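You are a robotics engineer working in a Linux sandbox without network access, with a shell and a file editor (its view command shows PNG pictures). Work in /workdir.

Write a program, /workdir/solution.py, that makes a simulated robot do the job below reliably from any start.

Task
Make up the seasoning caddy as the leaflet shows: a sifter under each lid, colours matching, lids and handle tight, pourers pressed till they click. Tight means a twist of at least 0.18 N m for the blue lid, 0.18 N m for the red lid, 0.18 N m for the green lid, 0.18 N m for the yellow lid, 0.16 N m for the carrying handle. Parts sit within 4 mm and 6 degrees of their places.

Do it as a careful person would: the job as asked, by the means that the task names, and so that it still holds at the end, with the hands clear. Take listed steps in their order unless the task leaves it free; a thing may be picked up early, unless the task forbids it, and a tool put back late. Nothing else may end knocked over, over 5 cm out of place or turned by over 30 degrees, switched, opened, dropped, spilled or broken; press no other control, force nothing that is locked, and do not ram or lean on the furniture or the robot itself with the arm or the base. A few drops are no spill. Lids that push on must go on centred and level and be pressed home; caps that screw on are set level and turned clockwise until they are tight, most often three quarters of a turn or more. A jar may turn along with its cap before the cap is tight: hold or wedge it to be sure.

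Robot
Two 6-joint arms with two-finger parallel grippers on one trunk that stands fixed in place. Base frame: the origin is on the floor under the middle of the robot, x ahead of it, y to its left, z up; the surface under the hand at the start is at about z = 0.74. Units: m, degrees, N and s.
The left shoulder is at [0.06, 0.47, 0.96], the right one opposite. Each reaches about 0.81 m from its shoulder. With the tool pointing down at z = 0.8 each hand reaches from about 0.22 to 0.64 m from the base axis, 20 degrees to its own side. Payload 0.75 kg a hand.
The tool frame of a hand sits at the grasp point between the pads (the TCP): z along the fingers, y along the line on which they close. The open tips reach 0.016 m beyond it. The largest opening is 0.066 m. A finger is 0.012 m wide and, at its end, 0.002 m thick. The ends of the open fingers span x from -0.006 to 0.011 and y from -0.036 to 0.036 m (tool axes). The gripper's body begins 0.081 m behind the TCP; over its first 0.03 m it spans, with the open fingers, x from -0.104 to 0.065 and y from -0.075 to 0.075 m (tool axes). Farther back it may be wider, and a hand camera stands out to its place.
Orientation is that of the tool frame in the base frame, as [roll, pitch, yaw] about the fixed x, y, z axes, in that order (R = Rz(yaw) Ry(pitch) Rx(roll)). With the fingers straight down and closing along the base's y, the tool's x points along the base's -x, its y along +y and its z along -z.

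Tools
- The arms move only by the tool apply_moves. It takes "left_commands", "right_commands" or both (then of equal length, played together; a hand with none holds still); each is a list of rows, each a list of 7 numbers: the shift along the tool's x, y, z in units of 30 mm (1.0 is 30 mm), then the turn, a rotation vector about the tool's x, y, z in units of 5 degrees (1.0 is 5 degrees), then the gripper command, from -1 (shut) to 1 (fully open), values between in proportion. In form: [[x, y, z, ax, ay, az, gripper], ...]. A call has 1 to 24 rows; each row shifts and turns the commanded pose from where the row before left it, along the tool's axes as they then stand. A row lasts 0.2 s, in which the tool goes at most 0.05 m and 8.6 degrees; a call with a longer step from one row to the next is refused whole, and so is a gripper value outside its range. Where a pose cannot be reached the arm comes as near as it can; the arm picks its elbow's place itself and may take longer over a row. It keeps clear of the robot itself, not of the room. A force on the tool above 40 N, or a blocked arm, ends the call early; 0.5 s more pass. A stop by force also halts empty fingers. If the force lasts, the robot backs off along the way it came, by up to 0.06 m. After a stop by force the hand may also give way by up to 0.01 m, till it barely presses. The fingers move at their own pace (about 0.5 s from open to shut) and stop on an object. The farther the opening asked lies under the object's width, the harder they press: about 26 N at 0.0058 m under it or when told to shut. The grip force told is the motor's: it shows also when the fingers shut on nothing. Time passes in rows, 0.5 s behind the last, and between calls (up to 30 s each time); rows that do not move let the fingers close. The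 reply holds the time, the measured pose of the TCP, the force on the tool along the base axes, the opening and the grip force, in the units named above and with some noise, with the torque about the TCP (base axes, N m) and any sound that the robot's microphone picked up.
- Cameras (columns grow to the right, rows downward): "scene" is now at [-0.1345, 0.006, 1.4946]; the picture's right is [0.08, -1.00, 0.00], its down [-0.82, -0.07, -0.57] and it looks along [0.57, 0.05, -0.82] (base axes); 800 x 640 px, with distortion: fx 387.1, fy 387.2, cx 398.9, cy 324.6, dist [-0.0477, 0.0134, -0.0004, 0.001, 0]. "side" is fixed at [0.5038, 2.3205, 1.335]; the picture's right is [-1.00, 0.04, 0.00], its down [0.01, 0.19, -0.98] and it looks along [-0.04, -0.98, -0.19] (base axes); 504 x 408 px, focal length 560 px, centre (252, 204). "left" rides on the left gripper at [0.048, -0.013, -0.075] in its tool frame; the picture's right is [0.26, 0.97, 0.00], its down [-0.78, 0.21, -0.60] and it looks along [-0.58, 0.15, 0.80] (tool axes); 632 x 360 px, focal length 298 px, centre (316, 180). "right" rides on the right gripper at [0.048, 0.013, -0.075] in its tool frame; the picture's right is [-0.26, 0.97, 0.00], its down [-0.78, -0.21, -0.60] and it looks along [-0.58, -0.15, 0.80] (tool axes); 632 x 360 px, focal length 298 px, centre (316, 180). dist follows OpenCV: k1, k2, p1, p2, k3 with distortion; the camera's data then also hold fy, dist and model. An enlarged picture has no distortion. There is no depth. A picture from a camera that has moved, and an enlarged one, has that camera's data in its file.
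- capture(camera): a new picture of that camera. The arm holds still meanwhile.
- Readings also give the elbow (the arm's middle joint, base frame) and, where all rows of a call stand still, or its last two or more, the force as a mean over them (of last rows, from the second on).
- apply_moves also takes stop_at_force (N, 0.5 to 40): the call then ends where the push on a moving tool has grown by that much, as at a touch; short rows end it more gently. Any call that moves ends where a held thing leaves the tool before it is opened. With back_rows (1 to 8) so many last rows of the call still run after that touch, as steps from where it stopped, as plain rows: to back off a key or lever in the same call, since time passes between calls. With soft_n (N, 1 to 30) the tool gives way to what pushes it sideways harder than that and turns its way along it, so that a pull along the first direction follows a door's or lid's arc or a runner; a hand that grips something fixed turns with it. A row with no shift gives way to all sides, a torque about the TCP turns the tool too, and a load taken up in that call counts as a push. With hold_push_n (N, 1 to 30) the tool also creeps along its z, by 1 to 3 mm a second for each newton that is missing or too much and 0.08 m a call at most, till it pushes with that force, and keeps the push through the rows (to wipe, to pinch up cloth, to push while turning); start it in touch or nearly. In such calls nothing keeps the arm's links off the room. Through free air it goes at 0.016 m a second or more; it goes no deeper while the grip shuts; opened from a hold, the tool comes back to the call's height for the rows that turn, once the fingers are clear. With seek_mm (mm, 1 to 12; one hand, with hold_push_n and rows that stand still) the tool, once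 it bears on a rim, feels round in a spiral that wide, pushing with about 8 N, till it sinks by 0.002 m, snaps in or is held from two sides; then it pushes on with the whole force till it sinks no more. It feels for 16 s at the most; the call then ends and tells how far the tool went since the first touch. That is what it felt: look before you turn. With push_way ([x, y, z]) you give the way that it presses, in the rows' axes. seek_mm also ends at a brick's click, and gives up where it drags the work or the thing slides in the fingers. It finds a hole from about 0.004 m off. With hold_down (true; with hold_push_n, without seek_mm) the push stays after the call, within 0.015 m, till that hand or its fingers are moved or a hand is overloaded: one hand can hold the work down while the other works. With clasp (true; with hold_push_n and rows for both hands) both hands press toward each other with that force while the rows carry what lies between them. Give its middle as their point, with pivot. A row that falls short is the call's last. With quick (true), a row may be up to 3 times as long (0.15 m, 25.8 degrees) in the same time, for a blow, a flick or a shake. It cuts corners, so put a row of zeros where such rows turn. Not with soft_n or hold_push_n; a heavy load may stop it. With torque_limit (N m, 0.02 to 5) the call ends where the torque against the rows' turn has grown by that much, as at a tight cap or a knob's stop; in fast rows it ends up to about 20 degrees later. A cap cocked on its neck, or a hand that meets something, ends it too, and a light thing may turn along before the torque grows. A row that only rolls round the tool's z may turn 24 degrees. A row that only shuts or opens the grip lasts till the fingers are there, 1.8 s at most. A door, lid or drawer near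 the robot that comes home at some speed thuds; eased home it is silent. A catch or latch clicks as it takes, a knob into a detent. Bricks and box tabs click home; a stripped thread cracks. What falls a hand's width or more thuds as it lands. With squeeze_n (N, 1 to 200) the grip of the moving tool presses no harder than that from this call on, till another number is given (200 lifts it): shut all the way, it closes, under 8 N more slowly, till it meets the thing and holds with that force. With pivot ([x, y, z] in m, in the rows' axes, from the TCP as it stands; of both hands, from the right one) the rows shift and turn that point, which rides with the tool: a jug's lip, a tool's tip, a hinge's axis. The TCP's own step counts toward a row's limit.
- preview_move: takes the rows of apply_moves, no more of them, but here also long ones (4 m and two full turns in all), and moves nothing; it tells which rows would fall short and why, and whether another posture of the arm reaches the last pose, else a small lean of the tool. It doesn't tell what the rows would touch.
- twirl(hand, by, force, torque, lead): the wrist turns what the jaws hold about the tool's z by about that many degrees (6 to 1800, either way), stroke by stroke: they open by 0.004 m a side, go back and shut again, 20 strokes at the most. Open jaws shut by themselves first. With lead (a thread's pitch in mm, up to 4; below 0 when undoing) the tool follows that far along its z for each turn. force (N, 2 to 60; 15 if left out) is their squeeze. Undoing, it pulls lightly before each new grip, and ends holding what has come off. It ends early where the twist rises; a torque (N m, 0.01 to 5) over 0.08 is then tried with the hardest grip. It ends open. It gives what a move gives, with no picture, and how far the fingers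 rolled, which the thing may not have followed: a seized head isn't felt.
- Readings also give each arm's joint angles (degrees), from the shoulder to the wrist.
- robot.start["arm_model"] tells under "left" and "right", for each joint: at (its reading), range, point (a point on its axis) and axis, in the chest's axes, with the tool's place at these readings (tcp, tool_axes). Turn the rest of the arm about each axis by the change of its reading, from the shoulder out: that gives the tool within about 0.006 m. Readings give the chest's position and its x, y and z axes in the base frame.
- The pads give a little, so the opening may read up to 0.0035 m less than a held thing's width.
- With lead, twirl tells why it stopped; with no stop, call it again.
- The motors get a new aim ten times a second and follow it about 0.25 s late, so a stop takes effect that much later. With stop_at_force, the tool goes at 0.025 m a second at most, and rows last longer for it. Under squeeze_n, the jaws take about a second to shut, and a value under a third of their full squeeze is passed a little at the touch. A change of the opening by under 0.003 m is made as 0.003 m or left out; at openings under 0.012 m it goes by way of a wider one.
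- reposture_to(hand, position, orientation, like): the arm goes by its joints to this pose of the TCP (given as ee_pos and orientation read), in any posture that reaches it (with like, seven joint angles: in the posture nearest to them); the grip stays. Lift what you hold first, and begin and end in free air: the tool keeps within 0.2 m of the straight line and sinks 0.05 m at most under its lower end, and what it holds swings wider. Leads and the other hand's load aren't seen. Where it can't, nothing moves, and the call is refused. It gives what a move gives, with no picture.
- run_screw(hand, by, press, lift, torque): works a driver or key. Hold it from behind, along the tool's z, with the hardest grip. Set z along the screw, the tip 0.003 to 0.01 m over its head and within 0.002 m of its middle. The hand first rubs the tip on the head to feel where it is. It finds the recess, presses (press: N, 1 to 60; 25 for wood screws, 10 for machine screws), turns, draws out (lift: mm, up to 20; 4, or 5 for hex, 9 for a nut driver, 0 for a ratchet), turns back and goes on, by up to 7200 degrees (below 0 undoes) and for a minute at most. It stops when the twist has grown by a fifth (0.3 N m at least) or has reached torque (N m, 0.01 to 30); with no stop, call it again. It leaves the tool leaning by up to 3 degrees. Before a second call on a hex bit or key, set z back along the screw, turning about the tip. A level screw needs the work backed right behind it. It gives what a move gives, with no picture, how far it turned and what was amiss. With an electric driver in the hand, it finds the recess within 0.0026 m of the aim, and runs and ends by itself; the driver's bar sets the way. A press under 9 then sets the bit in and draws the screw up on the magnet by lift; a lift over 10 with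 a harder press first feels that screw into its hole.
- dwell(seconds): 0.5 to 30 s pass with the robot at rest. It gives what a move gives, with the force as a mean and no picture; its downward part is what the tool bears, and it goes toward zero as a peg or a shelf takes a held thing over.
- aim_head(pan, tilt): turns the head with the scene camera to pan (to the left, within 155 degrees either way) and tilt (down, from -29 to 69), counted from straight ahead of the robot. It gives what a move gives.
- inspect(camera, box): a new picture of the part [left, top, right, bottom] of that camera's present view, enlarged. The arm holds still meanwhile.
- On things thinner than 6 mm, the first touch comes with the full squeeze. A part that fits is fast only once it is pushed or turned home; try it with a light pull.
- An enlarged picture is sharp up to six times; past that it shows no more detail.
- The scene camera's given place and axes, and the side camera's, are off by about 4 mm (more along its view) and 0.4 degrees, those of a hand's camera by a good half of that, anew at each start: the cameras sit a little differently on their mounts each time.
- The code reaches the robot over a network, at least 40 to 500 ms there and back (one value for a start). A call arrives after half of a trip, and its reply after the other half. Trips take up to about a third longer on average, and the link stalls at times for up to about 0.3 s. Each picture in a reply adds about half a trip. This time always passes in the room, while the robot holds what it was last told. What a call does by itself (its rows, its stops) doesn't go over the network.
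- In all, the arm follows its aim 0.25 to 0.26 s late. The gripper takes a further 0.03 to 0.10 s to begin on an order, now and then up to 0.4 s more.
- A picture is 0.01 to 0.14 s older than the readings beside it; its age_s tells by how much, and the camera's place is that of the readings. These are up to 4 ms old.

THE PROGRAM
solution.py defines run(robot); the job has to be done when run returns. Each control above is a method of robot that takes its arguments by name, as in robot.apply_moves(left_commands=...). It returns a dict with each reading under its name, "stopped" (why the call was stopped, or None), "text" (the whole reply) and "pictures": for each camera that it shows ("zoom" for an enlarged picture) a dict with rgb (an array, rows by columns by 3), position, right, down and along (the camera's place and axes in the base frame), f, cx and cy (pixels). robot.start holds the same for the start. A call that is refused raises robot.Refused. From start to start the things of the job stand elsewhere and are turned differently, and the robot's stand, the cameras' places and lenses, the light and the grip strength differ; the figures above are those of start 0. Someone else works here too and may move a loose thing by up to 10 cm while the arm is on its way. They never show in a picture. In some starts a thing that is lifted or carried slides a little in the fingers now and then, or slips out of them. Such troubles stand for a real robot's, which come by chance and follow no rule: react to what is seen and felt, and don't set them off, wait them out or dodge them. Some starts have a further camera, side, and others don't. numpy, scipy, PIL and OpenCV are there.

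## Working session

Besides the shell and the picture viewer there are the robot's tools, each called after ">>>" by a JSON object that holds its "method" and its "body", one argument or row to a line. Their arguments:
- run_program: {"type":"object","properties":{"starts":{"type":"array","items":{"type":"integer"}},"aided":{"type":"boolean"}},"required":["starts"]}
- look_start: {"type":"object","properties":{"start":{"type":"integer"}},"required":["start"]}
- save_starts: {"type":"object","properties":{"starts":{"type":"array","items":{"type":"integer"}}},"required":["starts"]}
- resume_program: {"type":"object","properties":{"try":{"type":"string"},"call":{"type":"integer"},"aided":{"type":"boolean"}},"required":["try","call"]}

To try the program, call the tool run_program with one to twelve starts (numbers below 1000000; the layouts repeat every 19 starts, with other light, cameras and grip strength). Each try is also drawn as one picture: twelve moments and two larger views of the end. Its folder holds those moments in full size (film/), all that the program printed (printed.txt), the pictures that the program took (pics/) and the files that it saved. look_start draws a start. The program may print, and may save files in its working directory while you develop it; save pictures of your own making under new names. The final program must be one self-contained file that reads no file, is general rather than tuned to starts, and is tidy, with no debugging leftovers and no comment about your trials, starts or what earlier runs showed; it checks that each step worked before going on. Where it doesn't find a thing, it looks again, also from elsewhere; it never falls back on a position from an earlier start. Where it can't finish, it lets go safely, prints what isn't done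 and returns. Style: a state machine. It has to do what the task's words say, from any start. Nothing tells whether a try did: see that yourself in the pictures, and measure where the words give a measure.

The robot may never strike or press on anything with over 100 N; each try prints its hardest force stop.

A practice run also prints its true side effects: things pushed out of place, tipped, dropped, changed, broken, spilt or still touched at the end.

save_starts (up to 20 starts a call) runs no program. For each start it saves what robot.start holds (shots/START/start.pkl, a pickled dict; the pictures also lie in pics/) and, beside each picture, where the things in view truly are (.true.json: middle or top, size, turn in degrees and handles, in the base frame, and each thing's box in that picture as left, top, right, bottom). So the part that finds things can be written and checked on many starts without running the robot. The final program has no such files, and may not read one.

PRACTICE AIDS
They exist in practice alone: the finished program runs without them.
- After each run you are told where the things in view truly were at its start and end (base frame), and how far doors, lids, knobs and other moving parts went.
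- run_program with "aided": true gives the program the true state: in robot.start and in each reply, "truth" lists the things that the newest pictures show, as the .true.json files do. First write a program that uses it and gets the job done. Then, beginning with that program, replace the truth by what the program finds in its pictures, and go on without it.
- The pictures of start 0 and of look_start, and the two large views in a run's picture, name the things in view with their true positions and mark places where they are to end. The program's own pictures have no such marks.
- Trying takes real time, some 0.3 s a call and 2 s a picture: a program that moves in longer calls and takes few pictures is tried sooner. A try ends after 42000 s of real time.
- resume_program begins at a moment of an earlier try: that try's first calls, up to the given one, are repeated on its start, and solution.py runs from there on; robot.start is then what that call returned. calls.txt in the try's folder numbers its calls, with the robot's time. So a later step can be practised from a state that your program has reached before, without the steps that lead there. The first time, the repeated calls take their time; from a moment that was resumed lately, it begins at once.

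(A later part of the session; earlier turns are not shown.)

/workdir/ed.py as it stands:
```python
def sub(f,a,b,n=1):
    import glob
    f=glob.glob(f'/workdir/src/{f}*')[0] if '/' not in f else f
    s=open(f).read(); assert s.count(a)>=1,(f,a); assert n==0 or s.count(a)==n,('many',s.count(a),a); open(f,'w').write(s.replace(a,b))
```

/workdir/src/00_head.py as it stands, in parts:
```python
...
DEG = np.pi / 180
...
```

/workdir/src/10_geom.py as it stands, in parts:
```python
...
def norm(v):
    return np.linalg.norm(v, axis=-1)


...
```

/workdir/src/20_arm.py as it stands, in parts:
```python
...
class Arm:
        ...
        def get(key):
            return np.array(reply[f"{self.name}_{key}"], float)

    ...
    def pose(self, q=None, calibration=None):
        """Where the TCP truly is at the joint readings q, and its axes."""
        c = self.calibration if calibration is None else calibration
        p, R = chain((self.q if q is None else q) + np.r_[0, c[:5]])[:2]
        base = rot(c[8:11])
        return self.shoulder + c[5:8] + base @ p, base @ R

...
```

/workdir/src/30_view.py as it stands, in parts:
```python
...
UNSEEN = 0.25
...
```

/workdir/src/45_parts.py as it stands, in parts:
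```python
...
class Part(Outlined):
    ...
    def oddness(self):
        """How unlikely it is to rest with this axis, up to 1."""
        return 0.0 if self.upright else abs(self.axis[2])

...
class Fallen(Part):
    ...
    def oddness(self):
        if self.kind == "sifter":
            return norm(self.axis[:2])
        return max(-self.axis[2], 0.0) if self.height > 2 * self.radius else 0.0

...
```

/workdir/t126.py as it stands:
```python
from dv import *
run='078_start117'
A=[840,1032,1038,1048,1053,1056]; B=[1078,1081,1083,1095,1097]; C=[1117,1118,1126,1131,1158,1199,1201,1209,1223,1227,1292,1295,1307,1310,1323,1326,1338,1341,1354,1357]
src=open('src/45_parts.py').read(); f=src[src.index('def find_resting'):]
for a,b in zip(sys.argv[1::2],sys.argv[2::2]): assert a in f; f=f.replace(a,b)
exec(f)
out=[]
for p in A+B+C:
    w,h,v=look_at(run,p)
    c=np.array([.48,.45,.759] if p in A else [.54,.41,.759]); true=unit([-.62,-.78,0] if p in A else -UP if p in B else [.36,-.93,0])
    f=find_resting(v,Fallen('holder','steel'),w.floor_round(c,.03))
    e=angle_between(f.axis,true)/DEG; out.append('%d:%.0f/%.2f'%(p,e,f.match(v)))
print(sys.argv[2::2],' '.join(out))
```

View /workdir/tmp/a.png

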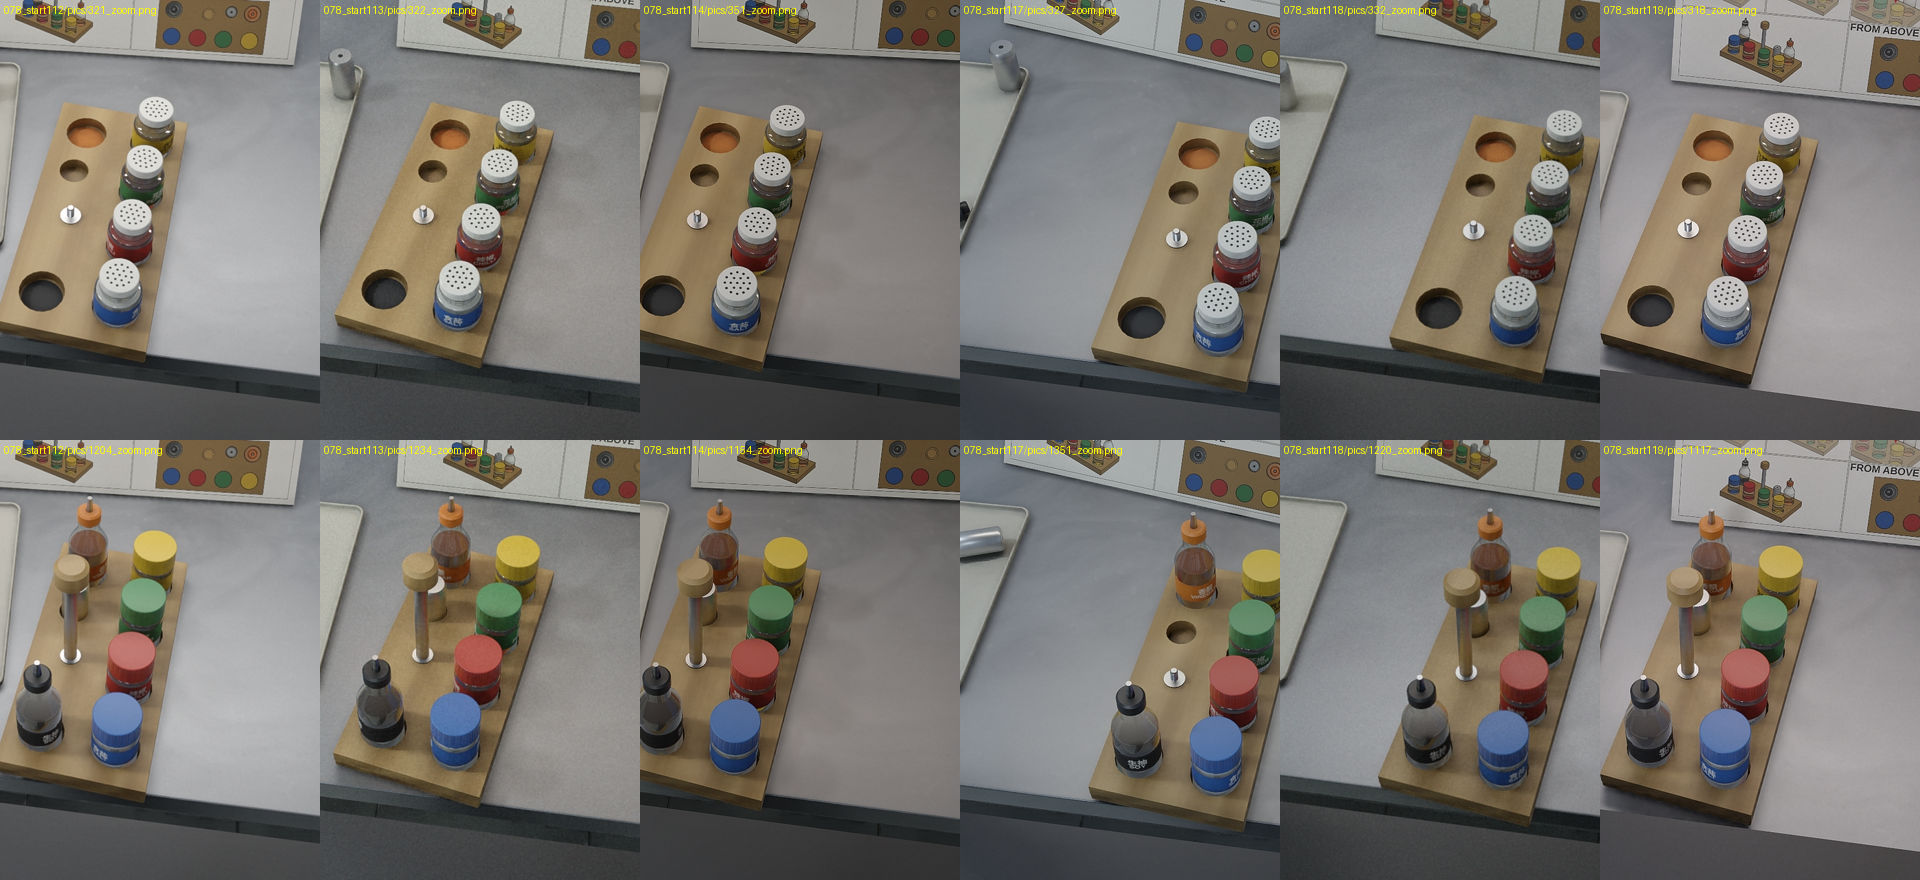

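```bash
cd /workdir && sed -n 1,330p src/80_job.py
```

```text
# ---------------------------------------------------------------- the job

PITCH = {"lid": 0.003, "handle": 0.00125}
# In N m: the twist that counts as tight, and what at least is allowed for the friction in the wrist.
TIGHT, LEAST_IDLE_TWIST = 0.18, 0.15
# Downward pushes in N: to seat a part, to keep a jar from turning along, and to make a pourer click.
SEATING_PUSH = 4.0
SCREW_PUSHES = (9.0, 13.0)
PRESS_PUSHES = (0, 6, 12, 16, 19, 22, 24, 26, 28, 30, 32)
# Where a part is tried again when it has met the rim of its seat.
RETRY_OFFSETS = [np.zeros(3), np.zeros(3), *(0.0013 * heading(np.array([0, 180, 90, 270]) * DEG))]
# How far above its home a cap that has come tight may seem to stand; higher up, it has jammed on its thread.
HOME_TOLERANCE = 0.003
# How many failures, and how many moves of its part to another spot, a step may take.
ATTEMPTS, RELAYS = 10, 20


class Job:
    """The state machine. Each state is a method that does its work and returns the next state."""

    def __init__(self, robot):
        self.robot = robot
        self.hands = [Hand(robot, side) for side in SIDES]
        self.eye = Eye(robot)
        self.world = None
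        self.steps = list(ASSEMBLY)
        self.done = set()
        self.overview = self.source = self.stance = self.seen_near = None
        self.slides = self.searches = self.relays = 0
        self.failures, self.reviews = Counter(), Counter()
        self.shaken = False

    def run(self, state):
        while state:
            try:
                state = state()
            except (Trouble, ValueError, self.robot.Refused) as trouble:
                # A ValueError comes from a fit to a picture that shows nothing to fit to.
                print(f"{self.doing()}: {trouble}")
                state = self.recover

    def doing(self):
        return step_name(*self.steps[0]) if self.steps else "clearing the hands"

    # -- moves that mind the room

    def other(self, hand):
        return self.hands[hand is self.hands[0]]

    def carrier(self):
        return next(hand for hand in self.hands if hand.held)

    def upper_first(self):
        return sorted(self.hands, key=lambda hand: -hand.pose()[0][2])

    def travel(self, hand, q, opening=None):
        """Takes a hand over everything to these joint readings."""
        hand.opening = opening or hand.opening
        other = self.other(hand)
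        route = None if q is None else plan_route(hand, Relief(self.world), hand.q, q, max(hand.opening, hand.width),
                                                  other.points(other.q, other.width))
        if route is None:
            raise Trouble(f"no free way for the {hand.name} hand")
        hand.run([q for a, b in itertools.pairwise(route) for q in joint_steps(a, b)])

    def hover(self, stance, point, height):
        """Takes the open hand at least this high over a stance, and returns its view of a point there."""
        self.travel(stance.hand, viewpoint(Relief(self.world), stance, point, height), OPEN)
        return stance.hand.look()

    def descend(self, stance, p, R, height):
        """Takes a hand to this height over a pose near a stance, and straight down to that pose."""
        hand = stance.hand
        q = hand.solve(p, R, stance.q)
        self.travel(hand, q if q is None else raised(hand, q, p[2] + height), None if hand.held else stance.opening)
        hand.move(p + 0.02 * UP, R)
        hand.settle(p, R)

    def reach(self, stance, part):
        """Takes the open hand down round a part that lies a little off where a stance expects it."""
        self.descend(stance, grasp_point(part, stance.grasp, stance.R), stance.R, clearance(part, stance))

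    def park(self, *hands):
        for hand in hands or self.upper_first():
            if not hand.parked():
                self.travel(hand, hand.rest)
                hand.restart(hand.rest)

    # -- looks at the caddy

    def see_caddy(self, hand, view):
        """Brings the caddy's pose up to date from a hand's view. Returns whether it has stayed where it was."""
        last, other = self.world.caddy, self.other(hand)
        covering = ([hand.carried()] if hand.held else []) + ([] if other.parked() else [other])
        if not follow_caddy(self.world, view, covering):
            raise Trouble(f"the {hand.name} camera does not make out the caddy")
        return norm(self.world.caddy.p - last.p) + 0.15 * abs(wrap(self.world.caddy.yaw - last.yaw)) < 0.008

    def see_work(self, hand):
        """Looks at the part in a hand and at its seat. Returns whether both have stayed where they were."""
        view = hand.look()
        steady = [hand.see_load(view), self.see_caddy(hand, view)]
        follow_stack(self.world, view.without([hand.carried()]), self.steps[0][1])
        return all(steady)

    def see_seated(self, stance):
        """Hovers over a stance, and returns the part of the present step as the camera sees it on its seat; or None."""
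        part, site = self.steps[0]
        top, seat = self.world.on_caddy(part.kind, site), SEATS[part.kind]
        view = self.hover(stance, top.mark, clearance(top, stance))
        if not self.see_caddy(stance.hand, view):
            raise Trouble("the caddy has moved")
        view = view.without(self.world.before(top, view.p))
        fits = [fit_part(view, self.world.seat(part, site, height), np.diag([0.0015, 0.0015, 0.003]),
                         np.diag([1, 1, 0]) * DEG, (0.004, 0.003, 0.002, 0.001, 0.001))
                for height in np.arange(seat.home, seat.rest + 0.007, 0.003)]
        found = max(fits, key=lambda fit: fit.plainness(view) - 5 * abs(fit.p[2] - top.p[2]))
        if found.match(view) > SEATED[part.kind]:
            return found
        # A lid may also hang cocked on the jar's neck.
        neck = level_grid(top.p[:2] - 0.015, top.p[:2] + 0.015, top.p[2], 0.003).reshape(-1, 3)
        cocked = part.kind == "lid" and find_resting(view, Fallen(part.kind, part.colour), neck)
        return cocked if cocked and cocked.shows_in(view) else None

    def sight_top(self, stance):
        """Hovers over a stance, and returns the part of the present step upright where the camera sees it."""
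        top = self.see_seated(stance)
        if top is None or top.fallen:
            raise Trouble("it is not seen on its seat")
        top = top.pointing(UP)
        self.world.fit(top, self.steps[0][1])
        return top

    def to_go(self, part):
        """How far the part of the present step stands above its home."""
        return part.p[2] - self.world.caddy.site(self.steps[0][1], SEATS[part.kind].home)[2]

    # -- states: getting ready

    def set_up(self):
        """Takes stock of the table, and calibrates each hand on the caddy."""
        for hand in self.hands:
            hand.swing(hand.rest)
            hand.restart(hand.rest)
        world = self.eye.first_survey()
        self.eye.survey(world, SIDES)
        for hand in self.hands:
            hand.calibrate(world.caddy)
        self.world = world
        return self.survey

    def survey(self):
        self.park()
        sides = SIDES if self.world.missing else [USUAL_SIDE[part.kind] for part, _ in self.steps[:1]]
        self.overview = self.eye.survey(self.world, sides)
        return self.review

    def review(self):
        """Goes back to a part on the caddy that no longer seems to stand as it was left."""
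        for site in filter(self.world.stack, SITES):
            top, seen = self.world.stack(site)[-1], see_stack(self.world, self.overview, site)
            aslant = seen and seen[0].axis[2] < np.cos(8 * DEG)
            if aslant or not seen and not self.reviews[top.kind, site]:
                self.reviews[top.kind, site] += 1
                if self.doing() != step_name(top, site):
                    self.steps.insert(0, (top, site))
                return self.straighten if aslant else self.check
        return self.slide if self.steps else self.finish

    def straighten(self):
        """Sets a part that has been pushed aslant upright in its well again, with all that is on it."""
        part, site = self.steps[0]
        print(f"{self.doing()}: it stands aslant")
        if self.reviews[part.kind, site] > ATTEMPTS:
            return self.give_up
        stack, relief = see_stack(self.world, self.overview, site), self.at_site()
        base = stack[0]
        seated, turn = base.posed(self.world.caddy.site(site, 0)), between(base.axis, UP)
        options = [stance for stance in plan_pick(self.hands, relief, base, GRIPS[base.kind])
                   if abs(stance.R[2, 1]) < 0.12
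                   and stance_at(stance.hand, relief, seated, stance.grasp, turn @ stance.R, 0.04, stance.q)]
        if not options:
            raise Trouble("no hand can set it straight")
        stance = options[0]
        hand, R, height = stance.hand, turn @ stance.R, clearance(stack[-1], stance)
        self.descend(stance, stance.p, stance.R, height)
        hand.close_on(width_at(base, stance.grasp.height))
        # Lifted, and drawn a little the way it leans, its foot comes off the rim.
        for shift in (0.009 * base.axis, 0 * UP):
            hand.move(grasp_point(seated, stance.grasp, R) + shift, R, step=0.004, free=False)
        hand.release(stance.opening)
        hand.rise(height)
        return self.survey

    def slide(self):
        """Draws the caddy to where both hands can work on it."""
        part, site = self.steps[0]
        path = plan_slide(self.world) if self.slides < 8 else None
        hand, pinch, count = plan_pinch(self.world, self.hands, path) if path else (None, None, 0)
        if hand is None:
            return self.check if (part.kind, site) in self.world.fitted else self.fetch
        self.slides += 1
        wall = pinch[0]
        p, R = pinch_pose(path[0], *pinch)
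        stance = Stance(0, hand, None, p, R, hand.solve(p, R), wall.width + 0.016)
        if not self.see_caddy(hand, self.hover(stance, p, 0.04)):
            raise Trouble("the caddy has moved")
        self.descend(stance, *pinch_pose(self.world.caddy, *pinch), 0.04)
        hand.close_on(wall.width)
        hand.run(hand.path([pinch_pose(caddy, *pinch) for caddy in path[1:count]]), free=False)
        hand.release(stance.opening)
        self.world.caddy = path[count - 1]
        hand.rise(0.04)
        return self.survey

    # -- states: bringing a part

    def candidates(self):
        """The loose parts that would do for the present step."""
        wanted = self.steps[0][0]
        return [part for part in self.world.loose if (part.kind, part.colour) == (wanted.kind, wanted.colour)]

    def target(self):
        part, site = self.steps[0]
        return self.world.seat(part, site, SEATS[part.kind].rest)

    def search(self):
        """Looks all over the table for a part that has not been seen standing, and that may have fallen."""
        part = self.steps[0][0]
        for view, spot, reach in self.search_views():
            for wanted in (part, Fallen(part.kind, part.colour)):
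                find_missing(self.world, view, [wanted], spot, reach)
                if self.candidates():
                    self.park()
                    return self.fetch
        self.world.doubtful = []
        raise Trouble("it is nowhere to be seen")

    def search_views(self):
        """Views with the spot and the reach to search in each: every other time the scene camera's, then the hands'."""
        self.searches += 1
        if self.searches % 2:
            yield from ((view, spot, 0.25) for view, spot in self.eye.areas(self.world, SIDES).values())
        for hand in self.hands:
            for spot, q in plan_lookouts(self.world, hand, (self.searches % 3 - 1) * 60 * DEG):
                self.travel(hand, q, OPEN)
                yield hand.look(), spot, 0.16
            self.park()

    def fetch(self):
        """Picks the part up so that the same hand can seat it."""
        if not self.candidates():
            return self.search
        site = self.steps[0][1]
        under = self.world.stack(site)
        if self.shaken and under and all(norm((part.p - under[-1].p)[:2]) > 0.035 for part in self.candidates()):
            # After a failure, what the part goes on is checked once more.
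            self.steps.insert(0, (under[-1], site))
            return self.check
        plans = [(plan_transfer(self.hands, Relief(self.world, [part]), part, self.target(), GRIPS[part.kind]), part)
                 for part in self.candidates() if not part.fallen]
        plans = [(*plan, part) for plan, part in plans if plan]
        if not plans:
            return self.relay
        _, stance, _, part = min(plans, key=lambda plan: plan[0])
        return self.place if self.pick(part, stance) else self.fetch

    def relay(self):
        """Moves the part to a spot from which a hand can seat it; stands it up again if it has fallen."""
        self.relays += 1
        if self.relays > RELAYS:
            return self.give_up
        for nudge, part in itertools.product((0, 0.006, 0.012), self.candidates()):
            relief = Relief(self.world, [part])
            relief.pare(part.middle, nudge)
            plan = plan_relay(self.world, self.hands, relief, part, self.target())
            if plan:
                _, pick, drop, spot = plan
                if not self.pick(part, pick):
                    return self.fetch
                if part.fallen:
                    pick.hand.see_load(pick.hand.look())
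                self.set_down(drop, spot)
                return self.survey
        # What no hand can take may be a look-alike, so the next search passes it over.
        print(f"{self.doing()}: no hand can bring it")
        self.world.doubtful += self.candidates()
        self.world.loose = [part for part in self.world.loose if part not in self.world.doubtful]
        self.park()
        return self.search

    def pick(self, part, stance):
        """Takes a part up. False if, seen from near by, it lies so differently that it needs a new plan."""
        hand = stance.hand
        self.park(self.other(hand))
        view = self.hover(stance, part.mark, clearance(part, stance))
        self.world.loose.remove(part)
        doubt = 1.0 if any(part.kind in step for step in self.failures) else SURE[part.kind]
        found = refind(self.world, view, part, 0.009, doubt)
        if found is None:
            self.world.doubtful += [part] if self.shaken else []
            raise Trouble(f"the {hand.name} camera does not see it where it was")
        if angle_between(part.axis, found.axis) > (25 if part is self.seen_near else 8) * DEG:
            self.world.loose.append(found)
            if part is self.seen_near:
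                raise Trouble("two looks at it do not agree")
            self.seen_near = found
            return False
        stance = stance._replace(R=between(part.axis, found.axis) @ stance.R)
        self.reach(stance, found)
        p = grasp_point(found, stance.grasp, stance.R)
        if hand.pose()[0][2] > p[2] + 0.002:
            # A fingertip stands on a tray's rim, and comes off it as the fingers draw in.
            hand.grip(width_at(part, stance.grasp.height) + 0.002)
            hand.settle(p, stance.R)
        hand.take(found, stance.grasp)
        self.source = found
        hand.rise(0.04)
        hand.check_load()
        return True

    def set_down(self, stance, part):
        """Sets what a hand holds down in the pose of this part, and lets go."""
        hand = stance.hand
        self.descend(stance, *hand.placing(part.p, stance.R, part.axis), 0.035)
        hand.release(stance.opening)
        self.world.loose.append(Laid(part.kind, part.colour, part.p, part.axis) if part.fallen else part)
        hand.rise(clearance(part, stance))
```

```bash
cd /workdir && sed -n 330,600p src/80_job.py; cat exp/res2.py; cat t125.py; cat dv.py
```

```text
        hand.rise(clearance(part, stance))

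    def put_away(self, hand):
        """Sets what a hand holds down on a bare spot near by, or else where it came from."""
        relief = Relief(self.world)
        spots = itertools.islice(free_spots(self.world, relief, hand.held, (hand.pose()[0] + self.source.p) / 2), 40)
        # If the part has slid in them, the fingertips may just touch the floor.
        options = [(stance, spot) for spot in [*spots, self.source]
                   for stance in stances(hand, relief, spot.shifted(0.003 * UP), hand.grasp, 0.035)[:1]]
        if not options:
            raise Trouble(f"the {hand.name} hand finds no place for the {hand.held}")
        self.set_down(*min(options, key=lambda option: option[0].cost))

    def place(self):
        """Sets the held part into its seat and lets go. Where it meets the rim, it is lifted and tried again."""
        hand, (part, site) = self.carrier(), self.steps[0]
        steepest = (max(map(abs, GRIPS[part.kind].angles)) + 8) * DEG
        # An arm that meets the rim slides away from its shoulder, so it aims a little short.
        aim = -0.0005 * heading(bearing(self.target().p - hand.shoulder))
        for offset in RETRY_OFFSETS:
            stance = self.line_up(hand)
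            if self.insert(hand, stance.R, aim + offset):
                break
            if angle_between(hand.held.axis, -UP) > steepest:
                raise Trouble("it has turned too far in the fingers")
            lean = hand.carried().axis * [1, 1, 0]
            if part.kind in ("sifter", "lid") and norm(lean) > 4 * DEG:
                # The side that has been pushed up has to come out over the neck.
                aim = aim - 0.001 * unit(lean)
        else:
            raise Trouble("it does not go into its seat")
        seated = hand.carried()
        hand.release(stance.opening)
        self.world.fit(part.posed(at_height(seated.mark, self.target().p[2])), site)
        hand.rise(clearance(seated, stance))
        self.stance = stance
        return self.check

    def over_seat(self, hand, near, height, offset=0):
        """The tool pose nearest to the axes `near` that holds the part upright at this height in or over its seat."""
        return hand.placing(self.world.seat(*self.steps[0], height).p + offset, near)

    def line_up(self, hand):
        """Holds the part just over its seat, and returns the stance in which to lower it."""
        entry = SEATS[hand.held.kind].entry
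        for _ in range(5):
            options = stances(hand, Relief(self.world), self.target(), hand.grasp, 0.03)
            if not options:
                raise Trouble(f"the {hand.name} hand cannot reach its seat")
            stance = min(options, key=lambda stance: stance.cost + 0.2 * norm(stance.q - hand.q))
            self.travel(hand, hand.solve(*self.over_seat(hand, stance.R, entry + 0.016), stance.q))
            if self.see_work(hand):
                hand.move(*self.over_seat(hand, stance.R, entry + 0.008))
                if self.see_work(hand):
                    return stance
        raise Trouble("things keep moving")

    def insert(self, hand, near, offset):
        """Lowers the held part into its seat. If it does not go in, lifts it again and returns False."""
        seat = SEATS[hand.held.kind]

        def pose(height):
            return self.over_seat(hand, near, height, offset)

        def is_down():
            part = hand.carried()
            off = part.p - self.target().p
            return off[2] < 0.4 * (seat.entry - seat.rest) and norm(off[:2]) < 0.007 and part.axis[2] > np.cos(8 * DEG)

        hand.settle(*pose(seat.entry + 0.004))
        above = pose(seat.entry + 0.014)
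        hand.move(*pose(seat.rest - 0.002), step=0.005, free=False)
        if not is_down():
            hand.move(*pose(seat.rest - 0.002), force=-SEATING_PUSH * UP, free=False)
        hand.ease()
        view = hand.look()
        if hand.held.kind == "holder":
            # The rim of its well would pass for its foot.
            view.hide(np.vstack(self.target().rings(0.016)[:2]), 5)
        hand.see_load(view)
        if is_down():
            return True
        hand.move(*above, free=False)
        return False

    def check(self):
        """Looks whether the part sits in its seat, if need be from several sides."""
        part, site = self.steps[0]
        found = None
        for stance in itertools.islice(self.viewing_stances(), 3):
            self.park(self.other(stance.hand))
            found, target = self.see_seated(stance) or found, self.target()
            if found and norm((found.p - target.p)[:2]) < 0.003 and found.p[2] < target.p[2] + 0.003 \
                    and found.axis[2] > np.cos(5 * DEG):
                self.world.fit(part.posed(at_height(found.p, min(found.p[2], target.p[2]))), site)
                self.world.align(site, found.mark)
                fasten = {"lid": self.screw, "handle": self.screw, "pourer": self.press}.get(part.kind)
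                return fasten if fasten and (part.kind, site) not in self.done else self.step_done
        del self.world.fitted[part.kind, site]
        self.done.discard((part.kind, site))
        self.world.loose += [found] if found else []
        raise Trouble("it does not sit in its seat")

    def viewing_stances(self):
        """The stance that set the part in, if the hand is still there; then others, each unlike those before."""
        part, site = self.steps[0]
        used = [self.stance] if self.stance and not self.stance.hand.parked() else []
        yield from used
        for stance in plan_pick(self.hands, self.at_site(), self.world.on_caddy(part.kind, site), GRIPS[part.kind]):
            if not any(alike(stance.R, other.R) for other in used):
                used.append(stance)
                yield stance

    # -- states: fastening a part

    def at_site(self):
        """The relief without the parts at the present step's site."""
        return Relief(self.world, [key for key in self.world.fitted if key[1] == self.steps[0][1]])

    def screw(self):
        """Runs a lid or the handle down its thread. The handle comes tight so, as the caddy holds against it."""
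        part, site = self.steps[0]
        run = plan_stroke(self.hands, self.at_site(), self.world.on_caddy(part.kind, site))
        if run is None:
            raise Trouble("no hand can turn it")
        self.park(self.other(run[0].hand))
        cap = self.sight_top(run[0])
        for push in SCREW_PUSHES:
            tight = self.turn(run, cap, push, feel=part.kind == "handle")
            cap = self.sight_top(run[0])
            if part.kind == "lid" and self.to_go(cap) < 0.002:
                break
            if tight and self.to_go(cap) < HOME_TOLERANCE:
                return self.step_done
        if part.kind == "handle":
            raise Trouble("it does not come tight")
        return self.tighten

    def tighten(self):
        """One hand holds a jar while the other twists its lid tight."""
        site = self.steps[0][1]
        jar, lid = self.world.on_caddy("jar", site), self.world.on_caddy("lid", site)
        plan = plan_tightening(self.hands, self.at_site(), jar, lid)
        if plan is None:
            raise Trouble("the hands cannot both reach it")
        _, hold, run = plan
        holder, turner = hold.hand, run[0].hand
        self.park(turner)
        self.reach(hold, jar.posed(at_height(self.sight_top(hold).p, jar.p[2])))
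        holder.close_on(width_at(jar, hold.grasp.height))
        holding = holder.q
        tight = self.turn(run, self.sight_top(run[0]), SEATING_PUSH, feel=True)
        self.park(turner)
        holder.run([holding], free=False)
        holder.release(hold.opening)
        holder.rise(clearance(lid, hold))
        if not tight or self.to_go(self.sight_top(hold)) > HOME_TOLERANCE:
            raise Trouble("it does not come tight")
        return self.step_done

    def turn(self, run, cap, push, feel):
        """Turns a cap home, stroke by stroke, and takes the hand off. With feel, returns whether it came tight."""
        hand = run[0].hand
        self.reach(run[0], cap.shifted(STROKE_LIFT))
        hand.run(hand.round(run[1:5], cap.shifted(STROKE_LIFT)))
        limit = max(hand.twist(), LEAST_IDLE_TWIST) + TIGHT if feel else None
        sinking, over = PITCH[cap.kind] * swept(run) / (2 * np.pi), 0
        for _ in np.arange(0, max(self.to_go(cap), 0) + (0.0015 if feel else 0.0005), sinking):
            over += hand.stroke(run, cap, push, limit)
            cap = cap.shifted(-np.clip(self.to_go(cap), 0, sinking) * UP)
            if over >= 2:
                break
        self.world.fit(cap, self.steps[0][1])
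        hand.rise(clearance(cap, run[0]))
        return over >= 2

    def press(self):
        """Presses a pourer by its collar, with a fingertip on each side of its spout, till it clicks."""
        if any(hand.heard_click for hand in self.hands):
            return self.step_done
        part, site = self.steps[0]
        options = plan_pick(self.hands, self.at_site(), self.world.on_caddy(part.kind, site), PRESS)
        if not options:
            raise Trouble("no hand can press it")
        stance = options[0]
        hand, R = stance.hand, stance.R
        self.park(self.other(hand))
        pourer = self.sight_top(stance)
        # Leaning fingers bear with a corner of their tips.
        p = grasp_point(pourer, stance.grasp, R) - 0.004 * min(stance.grasp.angle / (15 * DEG), 1) * R[:, 0]
        self.descend(stance._replace(opening=0.014), p + 0.004 * UP, R, 0.035)
        for push in PRESS_PUSHES:
            hand.run(hand.path([(p, R)]), force=-push * UP, free=False)
            if hand.heard_click:
                break
        hand.move(p + 0.01 * UP, R, free=False)
        hand.rise(0.025)
        if not hand.heard_click:
            raise Trouble("it does not click")
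        self.sight_top(stance)
        return self.step_done

    def step_done(self):
        print(f"{self.doing()}: done")
        part, site = self.steps.pop(0)
        self.done.add((part.kind, site))
        self.searches, self.relays, self.shaken, self.world.doubtful = 0, 0, False, []
        for hand in self.hands:
            hand.mishaps, hand.heard_click = [], False
        return self.survey

    # -- states: trouble, and the end

    def recover(self):
        """Takes the hands off the work after a failure, and puts back what they hold."""
        self.failures[self.doing()] += 1
        failures, self.shaken = self.failures[self.doing()], True
        if failures > ATTEMPTS + 2:
            return self.give_up
        for hand in self.upper_first() if self.world else []:
            if hand.held and not hand.has_load():
                if norm((hand.carried().p - self.target().p)[:2]) < 0.02:
                    # It may have dropped into its seat, which is checked next.
                    self.world.fit(self.target(), self.steps[0][1])
                hand.held = None
            if not hand.parked():
                hand.mishaps.append(hand.pose()[1])
                hand.withdraw()
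            if hand.held:
                self.put_away(hand)
            self.park(hand)
            hand.restart(hand.rest)
        if failures >= ATTEMPTS:
            return self.give_up
        return self.survey if self.world else self.set_up

    def give_up(self):
        """Lowers whatever a hand still holds onto what lies under it, lets go, and tells what is left."""
        for hand in self.hands:
            with contextlib.suppress(Trouble, self.robot.Refused):
                if hand.held:
                    points = hand.points(hand.q, hand.width)
                    room = np.min(points[:, 2] - Relief(self.world).under(points, 0.002))
                    hand.move(hand.pose()[0] - room * UP, step=0.012)
                    hand.held = None
                if not hand.parked():
                    hand.withdraw()
        print("Not done:", ", ".join(step_name(*step) for step in self.steps) or "clearing the hands")

    def finish(self):
        print("The caddy is made up.")


def run(robot):
    job = Job(robot)
    job.run(job.set_up)
Job.place=_place0
def run(robot):
    sys.stdout=open(os.devnull,'w')
    t,r,n=min(((2128,'065_start8',819),(1340,'065_start5',499),(2183,'065_start17',865),(1467,'065_start15',622),(2325,'065_start3',858)),key=lambda c:abs(c[0]-robot.start['t']))
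    job=restore(robot,r,n); first=job.steps[0]; job.steps=[first]; drive(job,job.search)
from dv import *
run='078_start117'; ims=[]
for p in [1037,1038,1040,1042,1044,1046,1048,1118,1121,1124,1126,1140,1147,1149,1151,1153,1155,1158,1160,1162,1167,1169,1175,1217,1219,1221,1223,1225,1227,1229,1232,1237,1264,1266,1268,1271,1273,1275,1277,1279]:
    w,h,v=look_at(run,p)
    w.loose=[q for q in w.loose if q.kind=='handle']
    for k in('cruet','pourer'):
        for c in SAUCES: w.fit(w.seat(Part(k,c),c,SEATS[k].home),c)
    ray=v.R@([0,-.15,1] if h else [(400-v.centre[0])/v.focal[0],(320-v.centre[1])/v.focal[1],1]); spot=v.p+ray*(TABLE-v.p[2])/ray[2]
    find_missing(w,v,[Fallen('holder','steel')],spot,.16 if h else .25)
    f=w.loose[-1]
    if f.kind=='holder':
        w.loose.pop(); vv=v.without(w.parts())
        print(p,f.middle,f.axis,'m %.2f ev %.1f n %d'%(f.match(vv),f.evidence(vv),f.in_sight(vv)),flush=True); ims.append(overlay(v,f,size=260))
sheet(ims,'tmp/b.png',cols=7)
import pickle,sys,json,glob,os,time
from PIL import Image
from mont import mont
from truth import truth
for _f in sorted(glob.glob('/workdir/src/*.py')): exec(compile(open(_f).read(),_f,'exec'))
np.set_printoptions(precision=4,suppress=True,linewidth=180)
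def load(d,n):
    f=glob.glob(f'/workdir/runs/{d}/pics/{n:03d}_*.png')[0]
    p=json.load(open(f[:-3]+'json')); p['rgb']=np.array(Image.open(f).convert('RGB')); return p
class Fake:
    def __init__(s,start): s.start=start
def start(i): return pickle.load(open(f'/workdir/shots/{i}/start.pkl','rb'))
def dots(im,px,col=(255,0,255),r=0):
    for u in np.asarray(px).reshape(-1,2):
        if np.all(np.abs(u)<5000): cv2.circle(im,(int(round(u[0])),int(round(u[1]))),r,col,-1)
    return im

import types
def unpickle(path):
    m=types.ModuleType('<run_path>'); g=dict(globals())
    for f in ('exp/dev.py',): exec(open('/workdir/'+f).read(),g)
    m.__dict__.update(g); sys.modules['<run_path>']=m
    return pickle.load(open(glob.glob('/workdir/runs/'+path)[0],'rb'))
def sheet(ims,out='tmp/a.png',cols=3):
    h=max(i.shape[0] for i in ims); w=max(i.shape[1] for i in ims)
    ims=[np.pad(np.clip(i,0,255).astype(np.uint8),((0,h-i.shape[0]),(0,w-i.shape[1]),(0,0))) for i in ims]
    ims=ims+[ims[0]*0]*(-len(ims)%cols)
    Image.fromarray(np.vstack([np.hstack(ims[k:k+cols]) for k in range(0,len(ims),cols)])).save(out)
def img(v,k=1): return np.ascontiguousarray(np.clip(v.rgb*k,0,255).astype(np.uint8))
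def plane(v,o,u,w,ur,wr,mm=4,k=1,grid=10):
    """resample view on the plane o+a*u+b*w (mm ranges), with a grid"""
    a=np.arange(ur[0],ur[1],1/mm); b=np.arange(wr[1],wr[0],-1/mm)
    P=o+(a[None,:,None]*u+b[:,None,None]*w)*1e-3
    im=np.ascontiguousarray(np.clip(sample(v.rgb,v.project(P))*k,0,255).astype(np.uint8))
    for x in range(-300,300,grid):
        for y in range(-300,300,grid):
            c=(int(round((x-ur[0])*mm)),int(round((wr[1]-y)*mm))); cv2.circle(im,c,2 if x==0 or y==0 else 1,(255,0,255) if (x%50 and y%50) else (0,255,255),-1)
    return im
def overlay(v,part,half=None,size=360,reach=3):
    c=v.project(part.at(part.height/2)); half=half or int(v.scale(part.p)*max(.045,part.height*.62)); k=size/(2*half)
    M=np.array([[k,0,size/2-k*c[0]],[0,k,size/2-k*c[1]]]); im=cv2.warpAffine(img(v),M,(size,size),flags=cv2.INTER_CUBIC)
    T=lambda px: px*k+M[:,2]
    for g in part.edges(v.p): dots(im,T(v.project(g[0])),(0,255,255),1)
    dots(im,T(part.trace(v,reach)[1]),(255,0,255),1)
    return im
def survey(i): return pickle.load(open(glob.glob(f'/workdir/runs/02[67]_start{19+i}/log.pkl')[0],'rb'))
def views_of(i,true=False):
    """survey views of layout i, corrected on the caddy"""
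    L=survey(i); pic=L['scene']
    v=View(pic,gain=ROOM_GREY/np.median(pic['rgb'].reshape(-1,3),0))
    cad=search_caddy(v,np.array([.47,.07]),0.25,np.arange(0,360,3)*DEG); gain=BAMBOO/cad.colour(v)
    z=View(L['middle'],gain=gain); cad,sh=fit_board(z,cad,(0.008,0.006,0.004,0.002))
    if true:
        t=[t for t in L['truth'] if 'caddy' in t['name']][0]; z0=z; c2=Caddy(*t['centre'][:2],cad.yaw)
        z2,e,sh2=register(z.moved(np.r_[0,0,0,c2.p-cad.p],cad.p),c2); cad=c2
    else: z2,e,sh2=register(z,cad)
    out={}
    for k in ('scene','left','middle','right'):
        out[k]=w=View(L[k],gain=gain); w.p=z2.p; w.R=z2.R
    return out,cad,L['truth'],sh2
def world_of(i):
    d=pickle.load(open('/workdir/tmp/worlds.pkl','rb'))[i]
    w=World(Caddy(*d['caddy'])); w.trays={k:Tray(*s) for k,s in d['trays'].items()}; w.leaflet=Leaflet(*d['leaflet']); w.edge=TableEdge(*d['edge'])
    w.loose=[Part(*p) for p in d['loose']]
    return w,[Hand(Fake(start(i)),n) for n in ('left','right')]
def plot(w,path=(),size=1.6):
    r=Relief(w); im=np.uint8(np.clip((r.grown[0]-.735)*2500,0,255))[:420,150:750][::-1,::-1]
    im=np.ascontiguousarray(cv2.cvtColor(im,cv2.COLOR_GRAY2RGB))
    T=lambda p: np.int32(np.stack([599-((p[...,1]+.9)/.002-150),419-p[...,0]/.002],-1))
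    cv2.polylines(im,[T(np.array([w.edge.at(0,-.6),w.edge.at(0,.6)]))],False,(0,0,255),1)
    for k,c in enumerate(path):
        if k%4==0 or k==len(path)-1: cv2.polylines(im,[T(np.array([c.at(x,y) for x,y in((.15,.075),(-.15,.075),(-.15,-.075),(.15,-.075))]))],True,(255,0,0) if k==len(path)-1 else (0,160,0),1)
    if path: dots(im,T(np.array([path[-1].site(n,0) for n in SPICES])),(255,255,0),3)
    return im[:340]
def follows(run):
    f=open(glob.glob(f'/workdir/runs/{run}*/follow.pkl')[0],'rb'); L=[]
    while True:
        try: L.append(pickle.load(f))
        except EOFError: return L
def hand_view(run,ck,hand,png):
    """the view of a hand at a checkpoint, from a saved picture"""
    job=unpickle(f'{run}*/ck_{ck}.pkl'); h=[h for h in job.hands if h.name==hand][0]
    f=glob.glob(f'/workdir/runs/{run}*/pics/{png}')[0]; p=json.load(open(f[:-3]+'json')); p['rgb']=np.array(Image.open(f).convert('RGB'))
    v=View(p,h.camera(),h.gain); h.hide_fingers(v); return job,h,v

def kept(path):
    d=unpickle(path[len('/workdir/runs/'):] if path.startswith('/') else path); v=d['view']
    raw=cv2.imdecode(v.raw,1); w=View.__new__(View); w.__dict__.update(v.__dict__); w.raw=raw; w.rgb=raw*np.float32(d['gain'])
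    w.hidden=np.float32(np.unpackbits(v.hidden)[:raw.shape[0]*raw.shape[1]].reshape(raw.shape[:2])); d['view']=w
    for k,p in d.items():
        if type(p).__name__=='Part': d[k]=Part(p.kind,p.colour,p.p,p.axis)
    return d
def picture_at(run,call):
    """the picture file of a call"""
    d=glob.glob(f'/workdir/runs/{run}*')[0]; calls=[int(l.split()[0]) for l in open(d+'/calls.txt') if l.split()[-1] in('capture','inspect')]
    pics=sorted(glob.glob(d+'/pics/*.png'),key=lambda f:int(os.path.basename(f).split('_')[0])); pics=[p for p in pics if int(os.path.basename(p).split('_')[0])>0]
    return dict(zip(calls[::-1],pics[::-1]))[call]
def load_view(run,ck,call,hand):
    """held part at the place checkpoint ck, view at a later call"""
    job=unpickle(f'{run}*/ck_{ck}.pkl'); h=[h for h in job.hands if h.name==hand][0]
    f=picture_at(run,call); p=json.load(open(f[:-3]+'json')); p['rgb']=np.array(Image.open(f).convert('RGB'))
    h.q=[x for x in follows(run) if x['n']<call and x['hand']==hand][-1]['q']
    class R:
        def capture(s,camera): return dict(pictures={camera:p})
    H=Hand.__new__(Hand); H.__dict__.update(h.__dict__); H.robot=R(); H.held=Part(h.held.kind,h.held.colour,h.held.p,h.held.axis)
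    return job,H,H.look()
def hand_views(run,lo=0,hi=1e9):
    """(call, job, hand, view) for each hand picture of a run, with the world of the checkpoint before it"""
    d=glob.glob(f'/workdir/runs/{run}*')[0]; calls=[int(l.split()[0]) for l in open(d+'/calls.txt') if l.split()[-1] in('capture','inspect')]
    pics=sorted(glob.glob(d+'/pics/*.png'),key=lambda f:int(os.path.basename(f).split('_')[0])); pics=[p for p in pics if int(os.path.basename(p).split('_')[0])>0]
    cks=sorted(int(f.split('_')[-1][:-4]) for f in glob.glob(d+'/ck_*.pkl')); F=follows(run); cur=None
    for n,f in sorted(zip(calls[::-1],pics[::-1])):
        name=f.split('_')[-1][:-4]
        if name not in('left','right') or n<cks[0] or not lo<=n<=hi: continue
        ck=max(c for c in cks if c<n)
        if ck!=cur: job=unpickle(f'{run}*/ck_{ck}.pkl'); cur=ck
        h=[h for h in job.hands if h.name==name][0]; p=json.load(open(f[:-3]+'json')); p['rgb']=np.array(Image.open(f).convert('RGB'))
        H=Hand.__new__(Hand); H.__dict__.update(h.__dict__); last=[x for x in F if x['n']<n and x['hand']==name][-1]; H.q=last['q']
        H.robot=types.SimpleNamespace(capture=lambda camera:dict(pictures={camera:p}))
        H.held=h.held and last['held'] and Part(h.held.kind,h.held.colour,h.held.p,h.held.axis); H.width=h.width if H.held else OPEN
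        yield n,fresh(job.world),H,H.look()
def fresh(w):
    P=lambda p:Part(p.kind,p.colour,p.p,p.axis)
    W=World(Caddy(*w.caddy.state)); W.trays={k:Tray(*t.state) for k,t in w.trays.items()}; W.leaflet=Leaflet(*w.leaflet.state); W.edge=TableEdge(*w.edge.state)
    W.loose=[P(p) for p in w.loose]; W.fitted={k:P(p) for k,p in w.fitted.items()}; return W
def tile_at(run,call,job):
    f=picture_at(run,call); p=json.load(open(f[:-3]+'json')); p['rgb']=np.array(Image.open(f).convert('RGB'))
    return View(p,job.eye.pose,job.eye.gain)
def last_job(run,call=1e9):
    cks=sorted(int(f.split('_')[-1][:-4]) for f in glob.glob(f'/workdir/runs/{run}*/ck_*.pkl'))
    return unpickle(f'{run}*/ck_{max(c for c in cks if c<=call)}.pkl')
def shade(v): 
    w=copy.copy(v); w.rgb=v.rgb*(1-.4*v.hidden[...,None]); return w
@functools.cache
def pic_of(run):
    """call number -> picture number"""
    calls=[int(l.split()[0]) for l in open(f'/workdir/runs/{run}/calls.txt') if 'capture' in l or 'inspect' in l]
    pics=sorted(int(os.path.basename(f).split('_')[0]) for f in glob.glob(f'/workdir/runs/{run}/pics/*.png'))
    return dict(zip(calls,[p for p in pics if p]))
def look_at(run,pic,ck=None,width=OPEN):
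    """(world, hand, view) for a hand picture, from a checkpoint of the run"""
    call={v:k for k,v in pic_of(run).items()}[pic]; job=last_job(run,ck or call); p=load(run,pic)
    name=glob.glob(f'/workdir/runs/{run}/pics/{pic:03d}_*.png')[0].split('_')[-1][:-4]
    if name=='zoom': return fresh(job.world),None,View(p,job.eye.pose,job.eye.gain)
    H=[h for h in hands_of(job) if h.name==name][0]; H.width=width; H.robot=types.SimpleNamespace(capture=lambda camera:dict(pictures={camera:p}))
    return fresh(job.world),H,H.look()
def hands_of(job):
    out=[]
    for h in job.hands:
        H=Hand.__new__(Hand); H.__dict__.update(h.__dict__); H.held=h.held and Part(h.held.kind,h.held.colour,h.held.p,h.held.axis); out.append(H)
    return out
```

```bash
cd /workdir && cat > tmp/e.py <<'EOF'
from ed import sub
sub('45', '''    yaws = np.arange(0, 360, 6 if part.kind == "handle" else 20) * DEG
''', '''    yaws = np.arange(0, 360, {"handle": 6, "holder": 10}.get(part.kind, 20)) * DEG
''')
sub('45', '''            scores[k] = (scores[k] - UNSEEN) * np.sqrt(sum(len(group[0]) for group in groups))
''', '''            scores[k] = (scores[k] - UNSEEN) * np.sqrt(sum(len(group[0]) for group in groups))
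            scores[k] *= 1 - 0.3 * pose.oddness() if part.kind == "holder" else 1
''')
sub('45', '''            return norm(self.axis[:2])
''', '''            return norm(self.axis[:2])
        if self.kind == "holder":
            return 2 * norm(self.axis[:2]) * abs(self.axis[2]) + 0.3 * max(-self.axis[2], 0.0)
''')
EOF
PYTHONPATH=. python3 tmp/e.py && (time python3 t126.py) 2>&1 | tail -5; cat t123.py
```

```text
[] 840:2/0.88 1032:1/0.87 1038:2/0.87 1048:1/0.85 1053:179/0.81 1056:0/0.77 1078:0/0.86 1081:1/0.81 1083:1/0.86 1095:0/0.77 1097:0/0.79 1117:2/0.90 1118:176/0.80 1126:5/0.91 1131:179/0.80 1158:0/0.77 1199:1/0.76 1201:175/0.72 1209:176/0.80 1223:2/0.84 1227:0/0.80 1292:178/0.90 1295:0/0.77 1307:0/0.83 1310:2/0.81 1323:1/0.71 1326:177/0.86 1338:0/0.84 1341:179/0.67 1354:168/0.71 1357:2/0.77

real	1m14.082s
user	1m14.155s
sys	0m0.104s
from dv import *
run='078_start117'
A=[840,863,886,911,941,986,1032,1053,1056]; B=[1078,1081,1083,1091,1095,1097]; C=[1117,1126,1131,1139,1184,1199,1201,1209,1284,1292,1295,1304,1307,1310,1323,1326,1338,1341,1354,1357]
V={p:look_at(run,p) for p in A+B+C}
pickle.dump(None,open('tmp/x.pkl','wb'))
ims=[]
for p,(w,h,v) in V.items():
    c=np.array([.5,.44,.759] if p in A else [.54,.41,.759])
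    f=find_resting(v,Fallen('holder','steel'),w.floor_round(c,.04))
    if f is None: print(p,None); continue
    g=fit_resting(v,f.pointing(-f.axis))
    print(p,v.size[0],f.middle,f.axis,'m %.2f ev %.1f | flipped m %.2f ev %.1f'%(f.match(v),f.evidence(v),g.match(v),g.evidence(v)))
    ims.append(overlay(v,f,size=260))
sheet(ims,cols=7)
```

```bash
cd /workdir && (time python3 t125.py) 2>&1 | tail -45
```

```text
1037 [ 0.37 -0.25  0.76] [ 0.92 -0.33  0.2 ] m 0.68 ev 14.7 n 112
1048 [0.47 0.46 0.76] [-0.62 -0.79 -0.02] m 0.85 ev 42.2 n 140
1118 [0.55 0.41 0.76] [-0.32  0.95 -0.04] m 0.80 ev 28.1 n 114
1124 [ 0.59 -0.05  0.76] [ 0.02 -1.    0.  ] m 0.68 ev 15.1 n 114
1140 [ 0.36 -0.26  0.76] [-0.99 -0.03 -0.11] m 0.64 ev 13.5 n 146
1221 [0.48 0.37 0.77] [ 0.05 -0.24 -0.97] m 0.69 ev 15.9 n 114
1223 [0.55 0.41 0.76] [ 0.38 -0.92 -0.02] m 0.84 ev 36.6 n 127
1227 [0.55 0.41 0.76] [ 0.36 -0.93 -0.  ] m 0.80 ev 36.6 n 146
1237 [ 0.43 -0.01  0.76] [ 1.    0.03 -0.06] m 0.69 ev 12.0 n 84
1266 [ 0.49 -0.    0.76] [ 1.    0.02 -0.05] m 0.67 ev 9.8 n 82
1273 [ 0.37 -0.26  0.76] [0.98 0.05 0.19] m 0.70 ev 12.4 n 81

real	4m34.788s
user	4m44.634s
sys	0m6.134s
```

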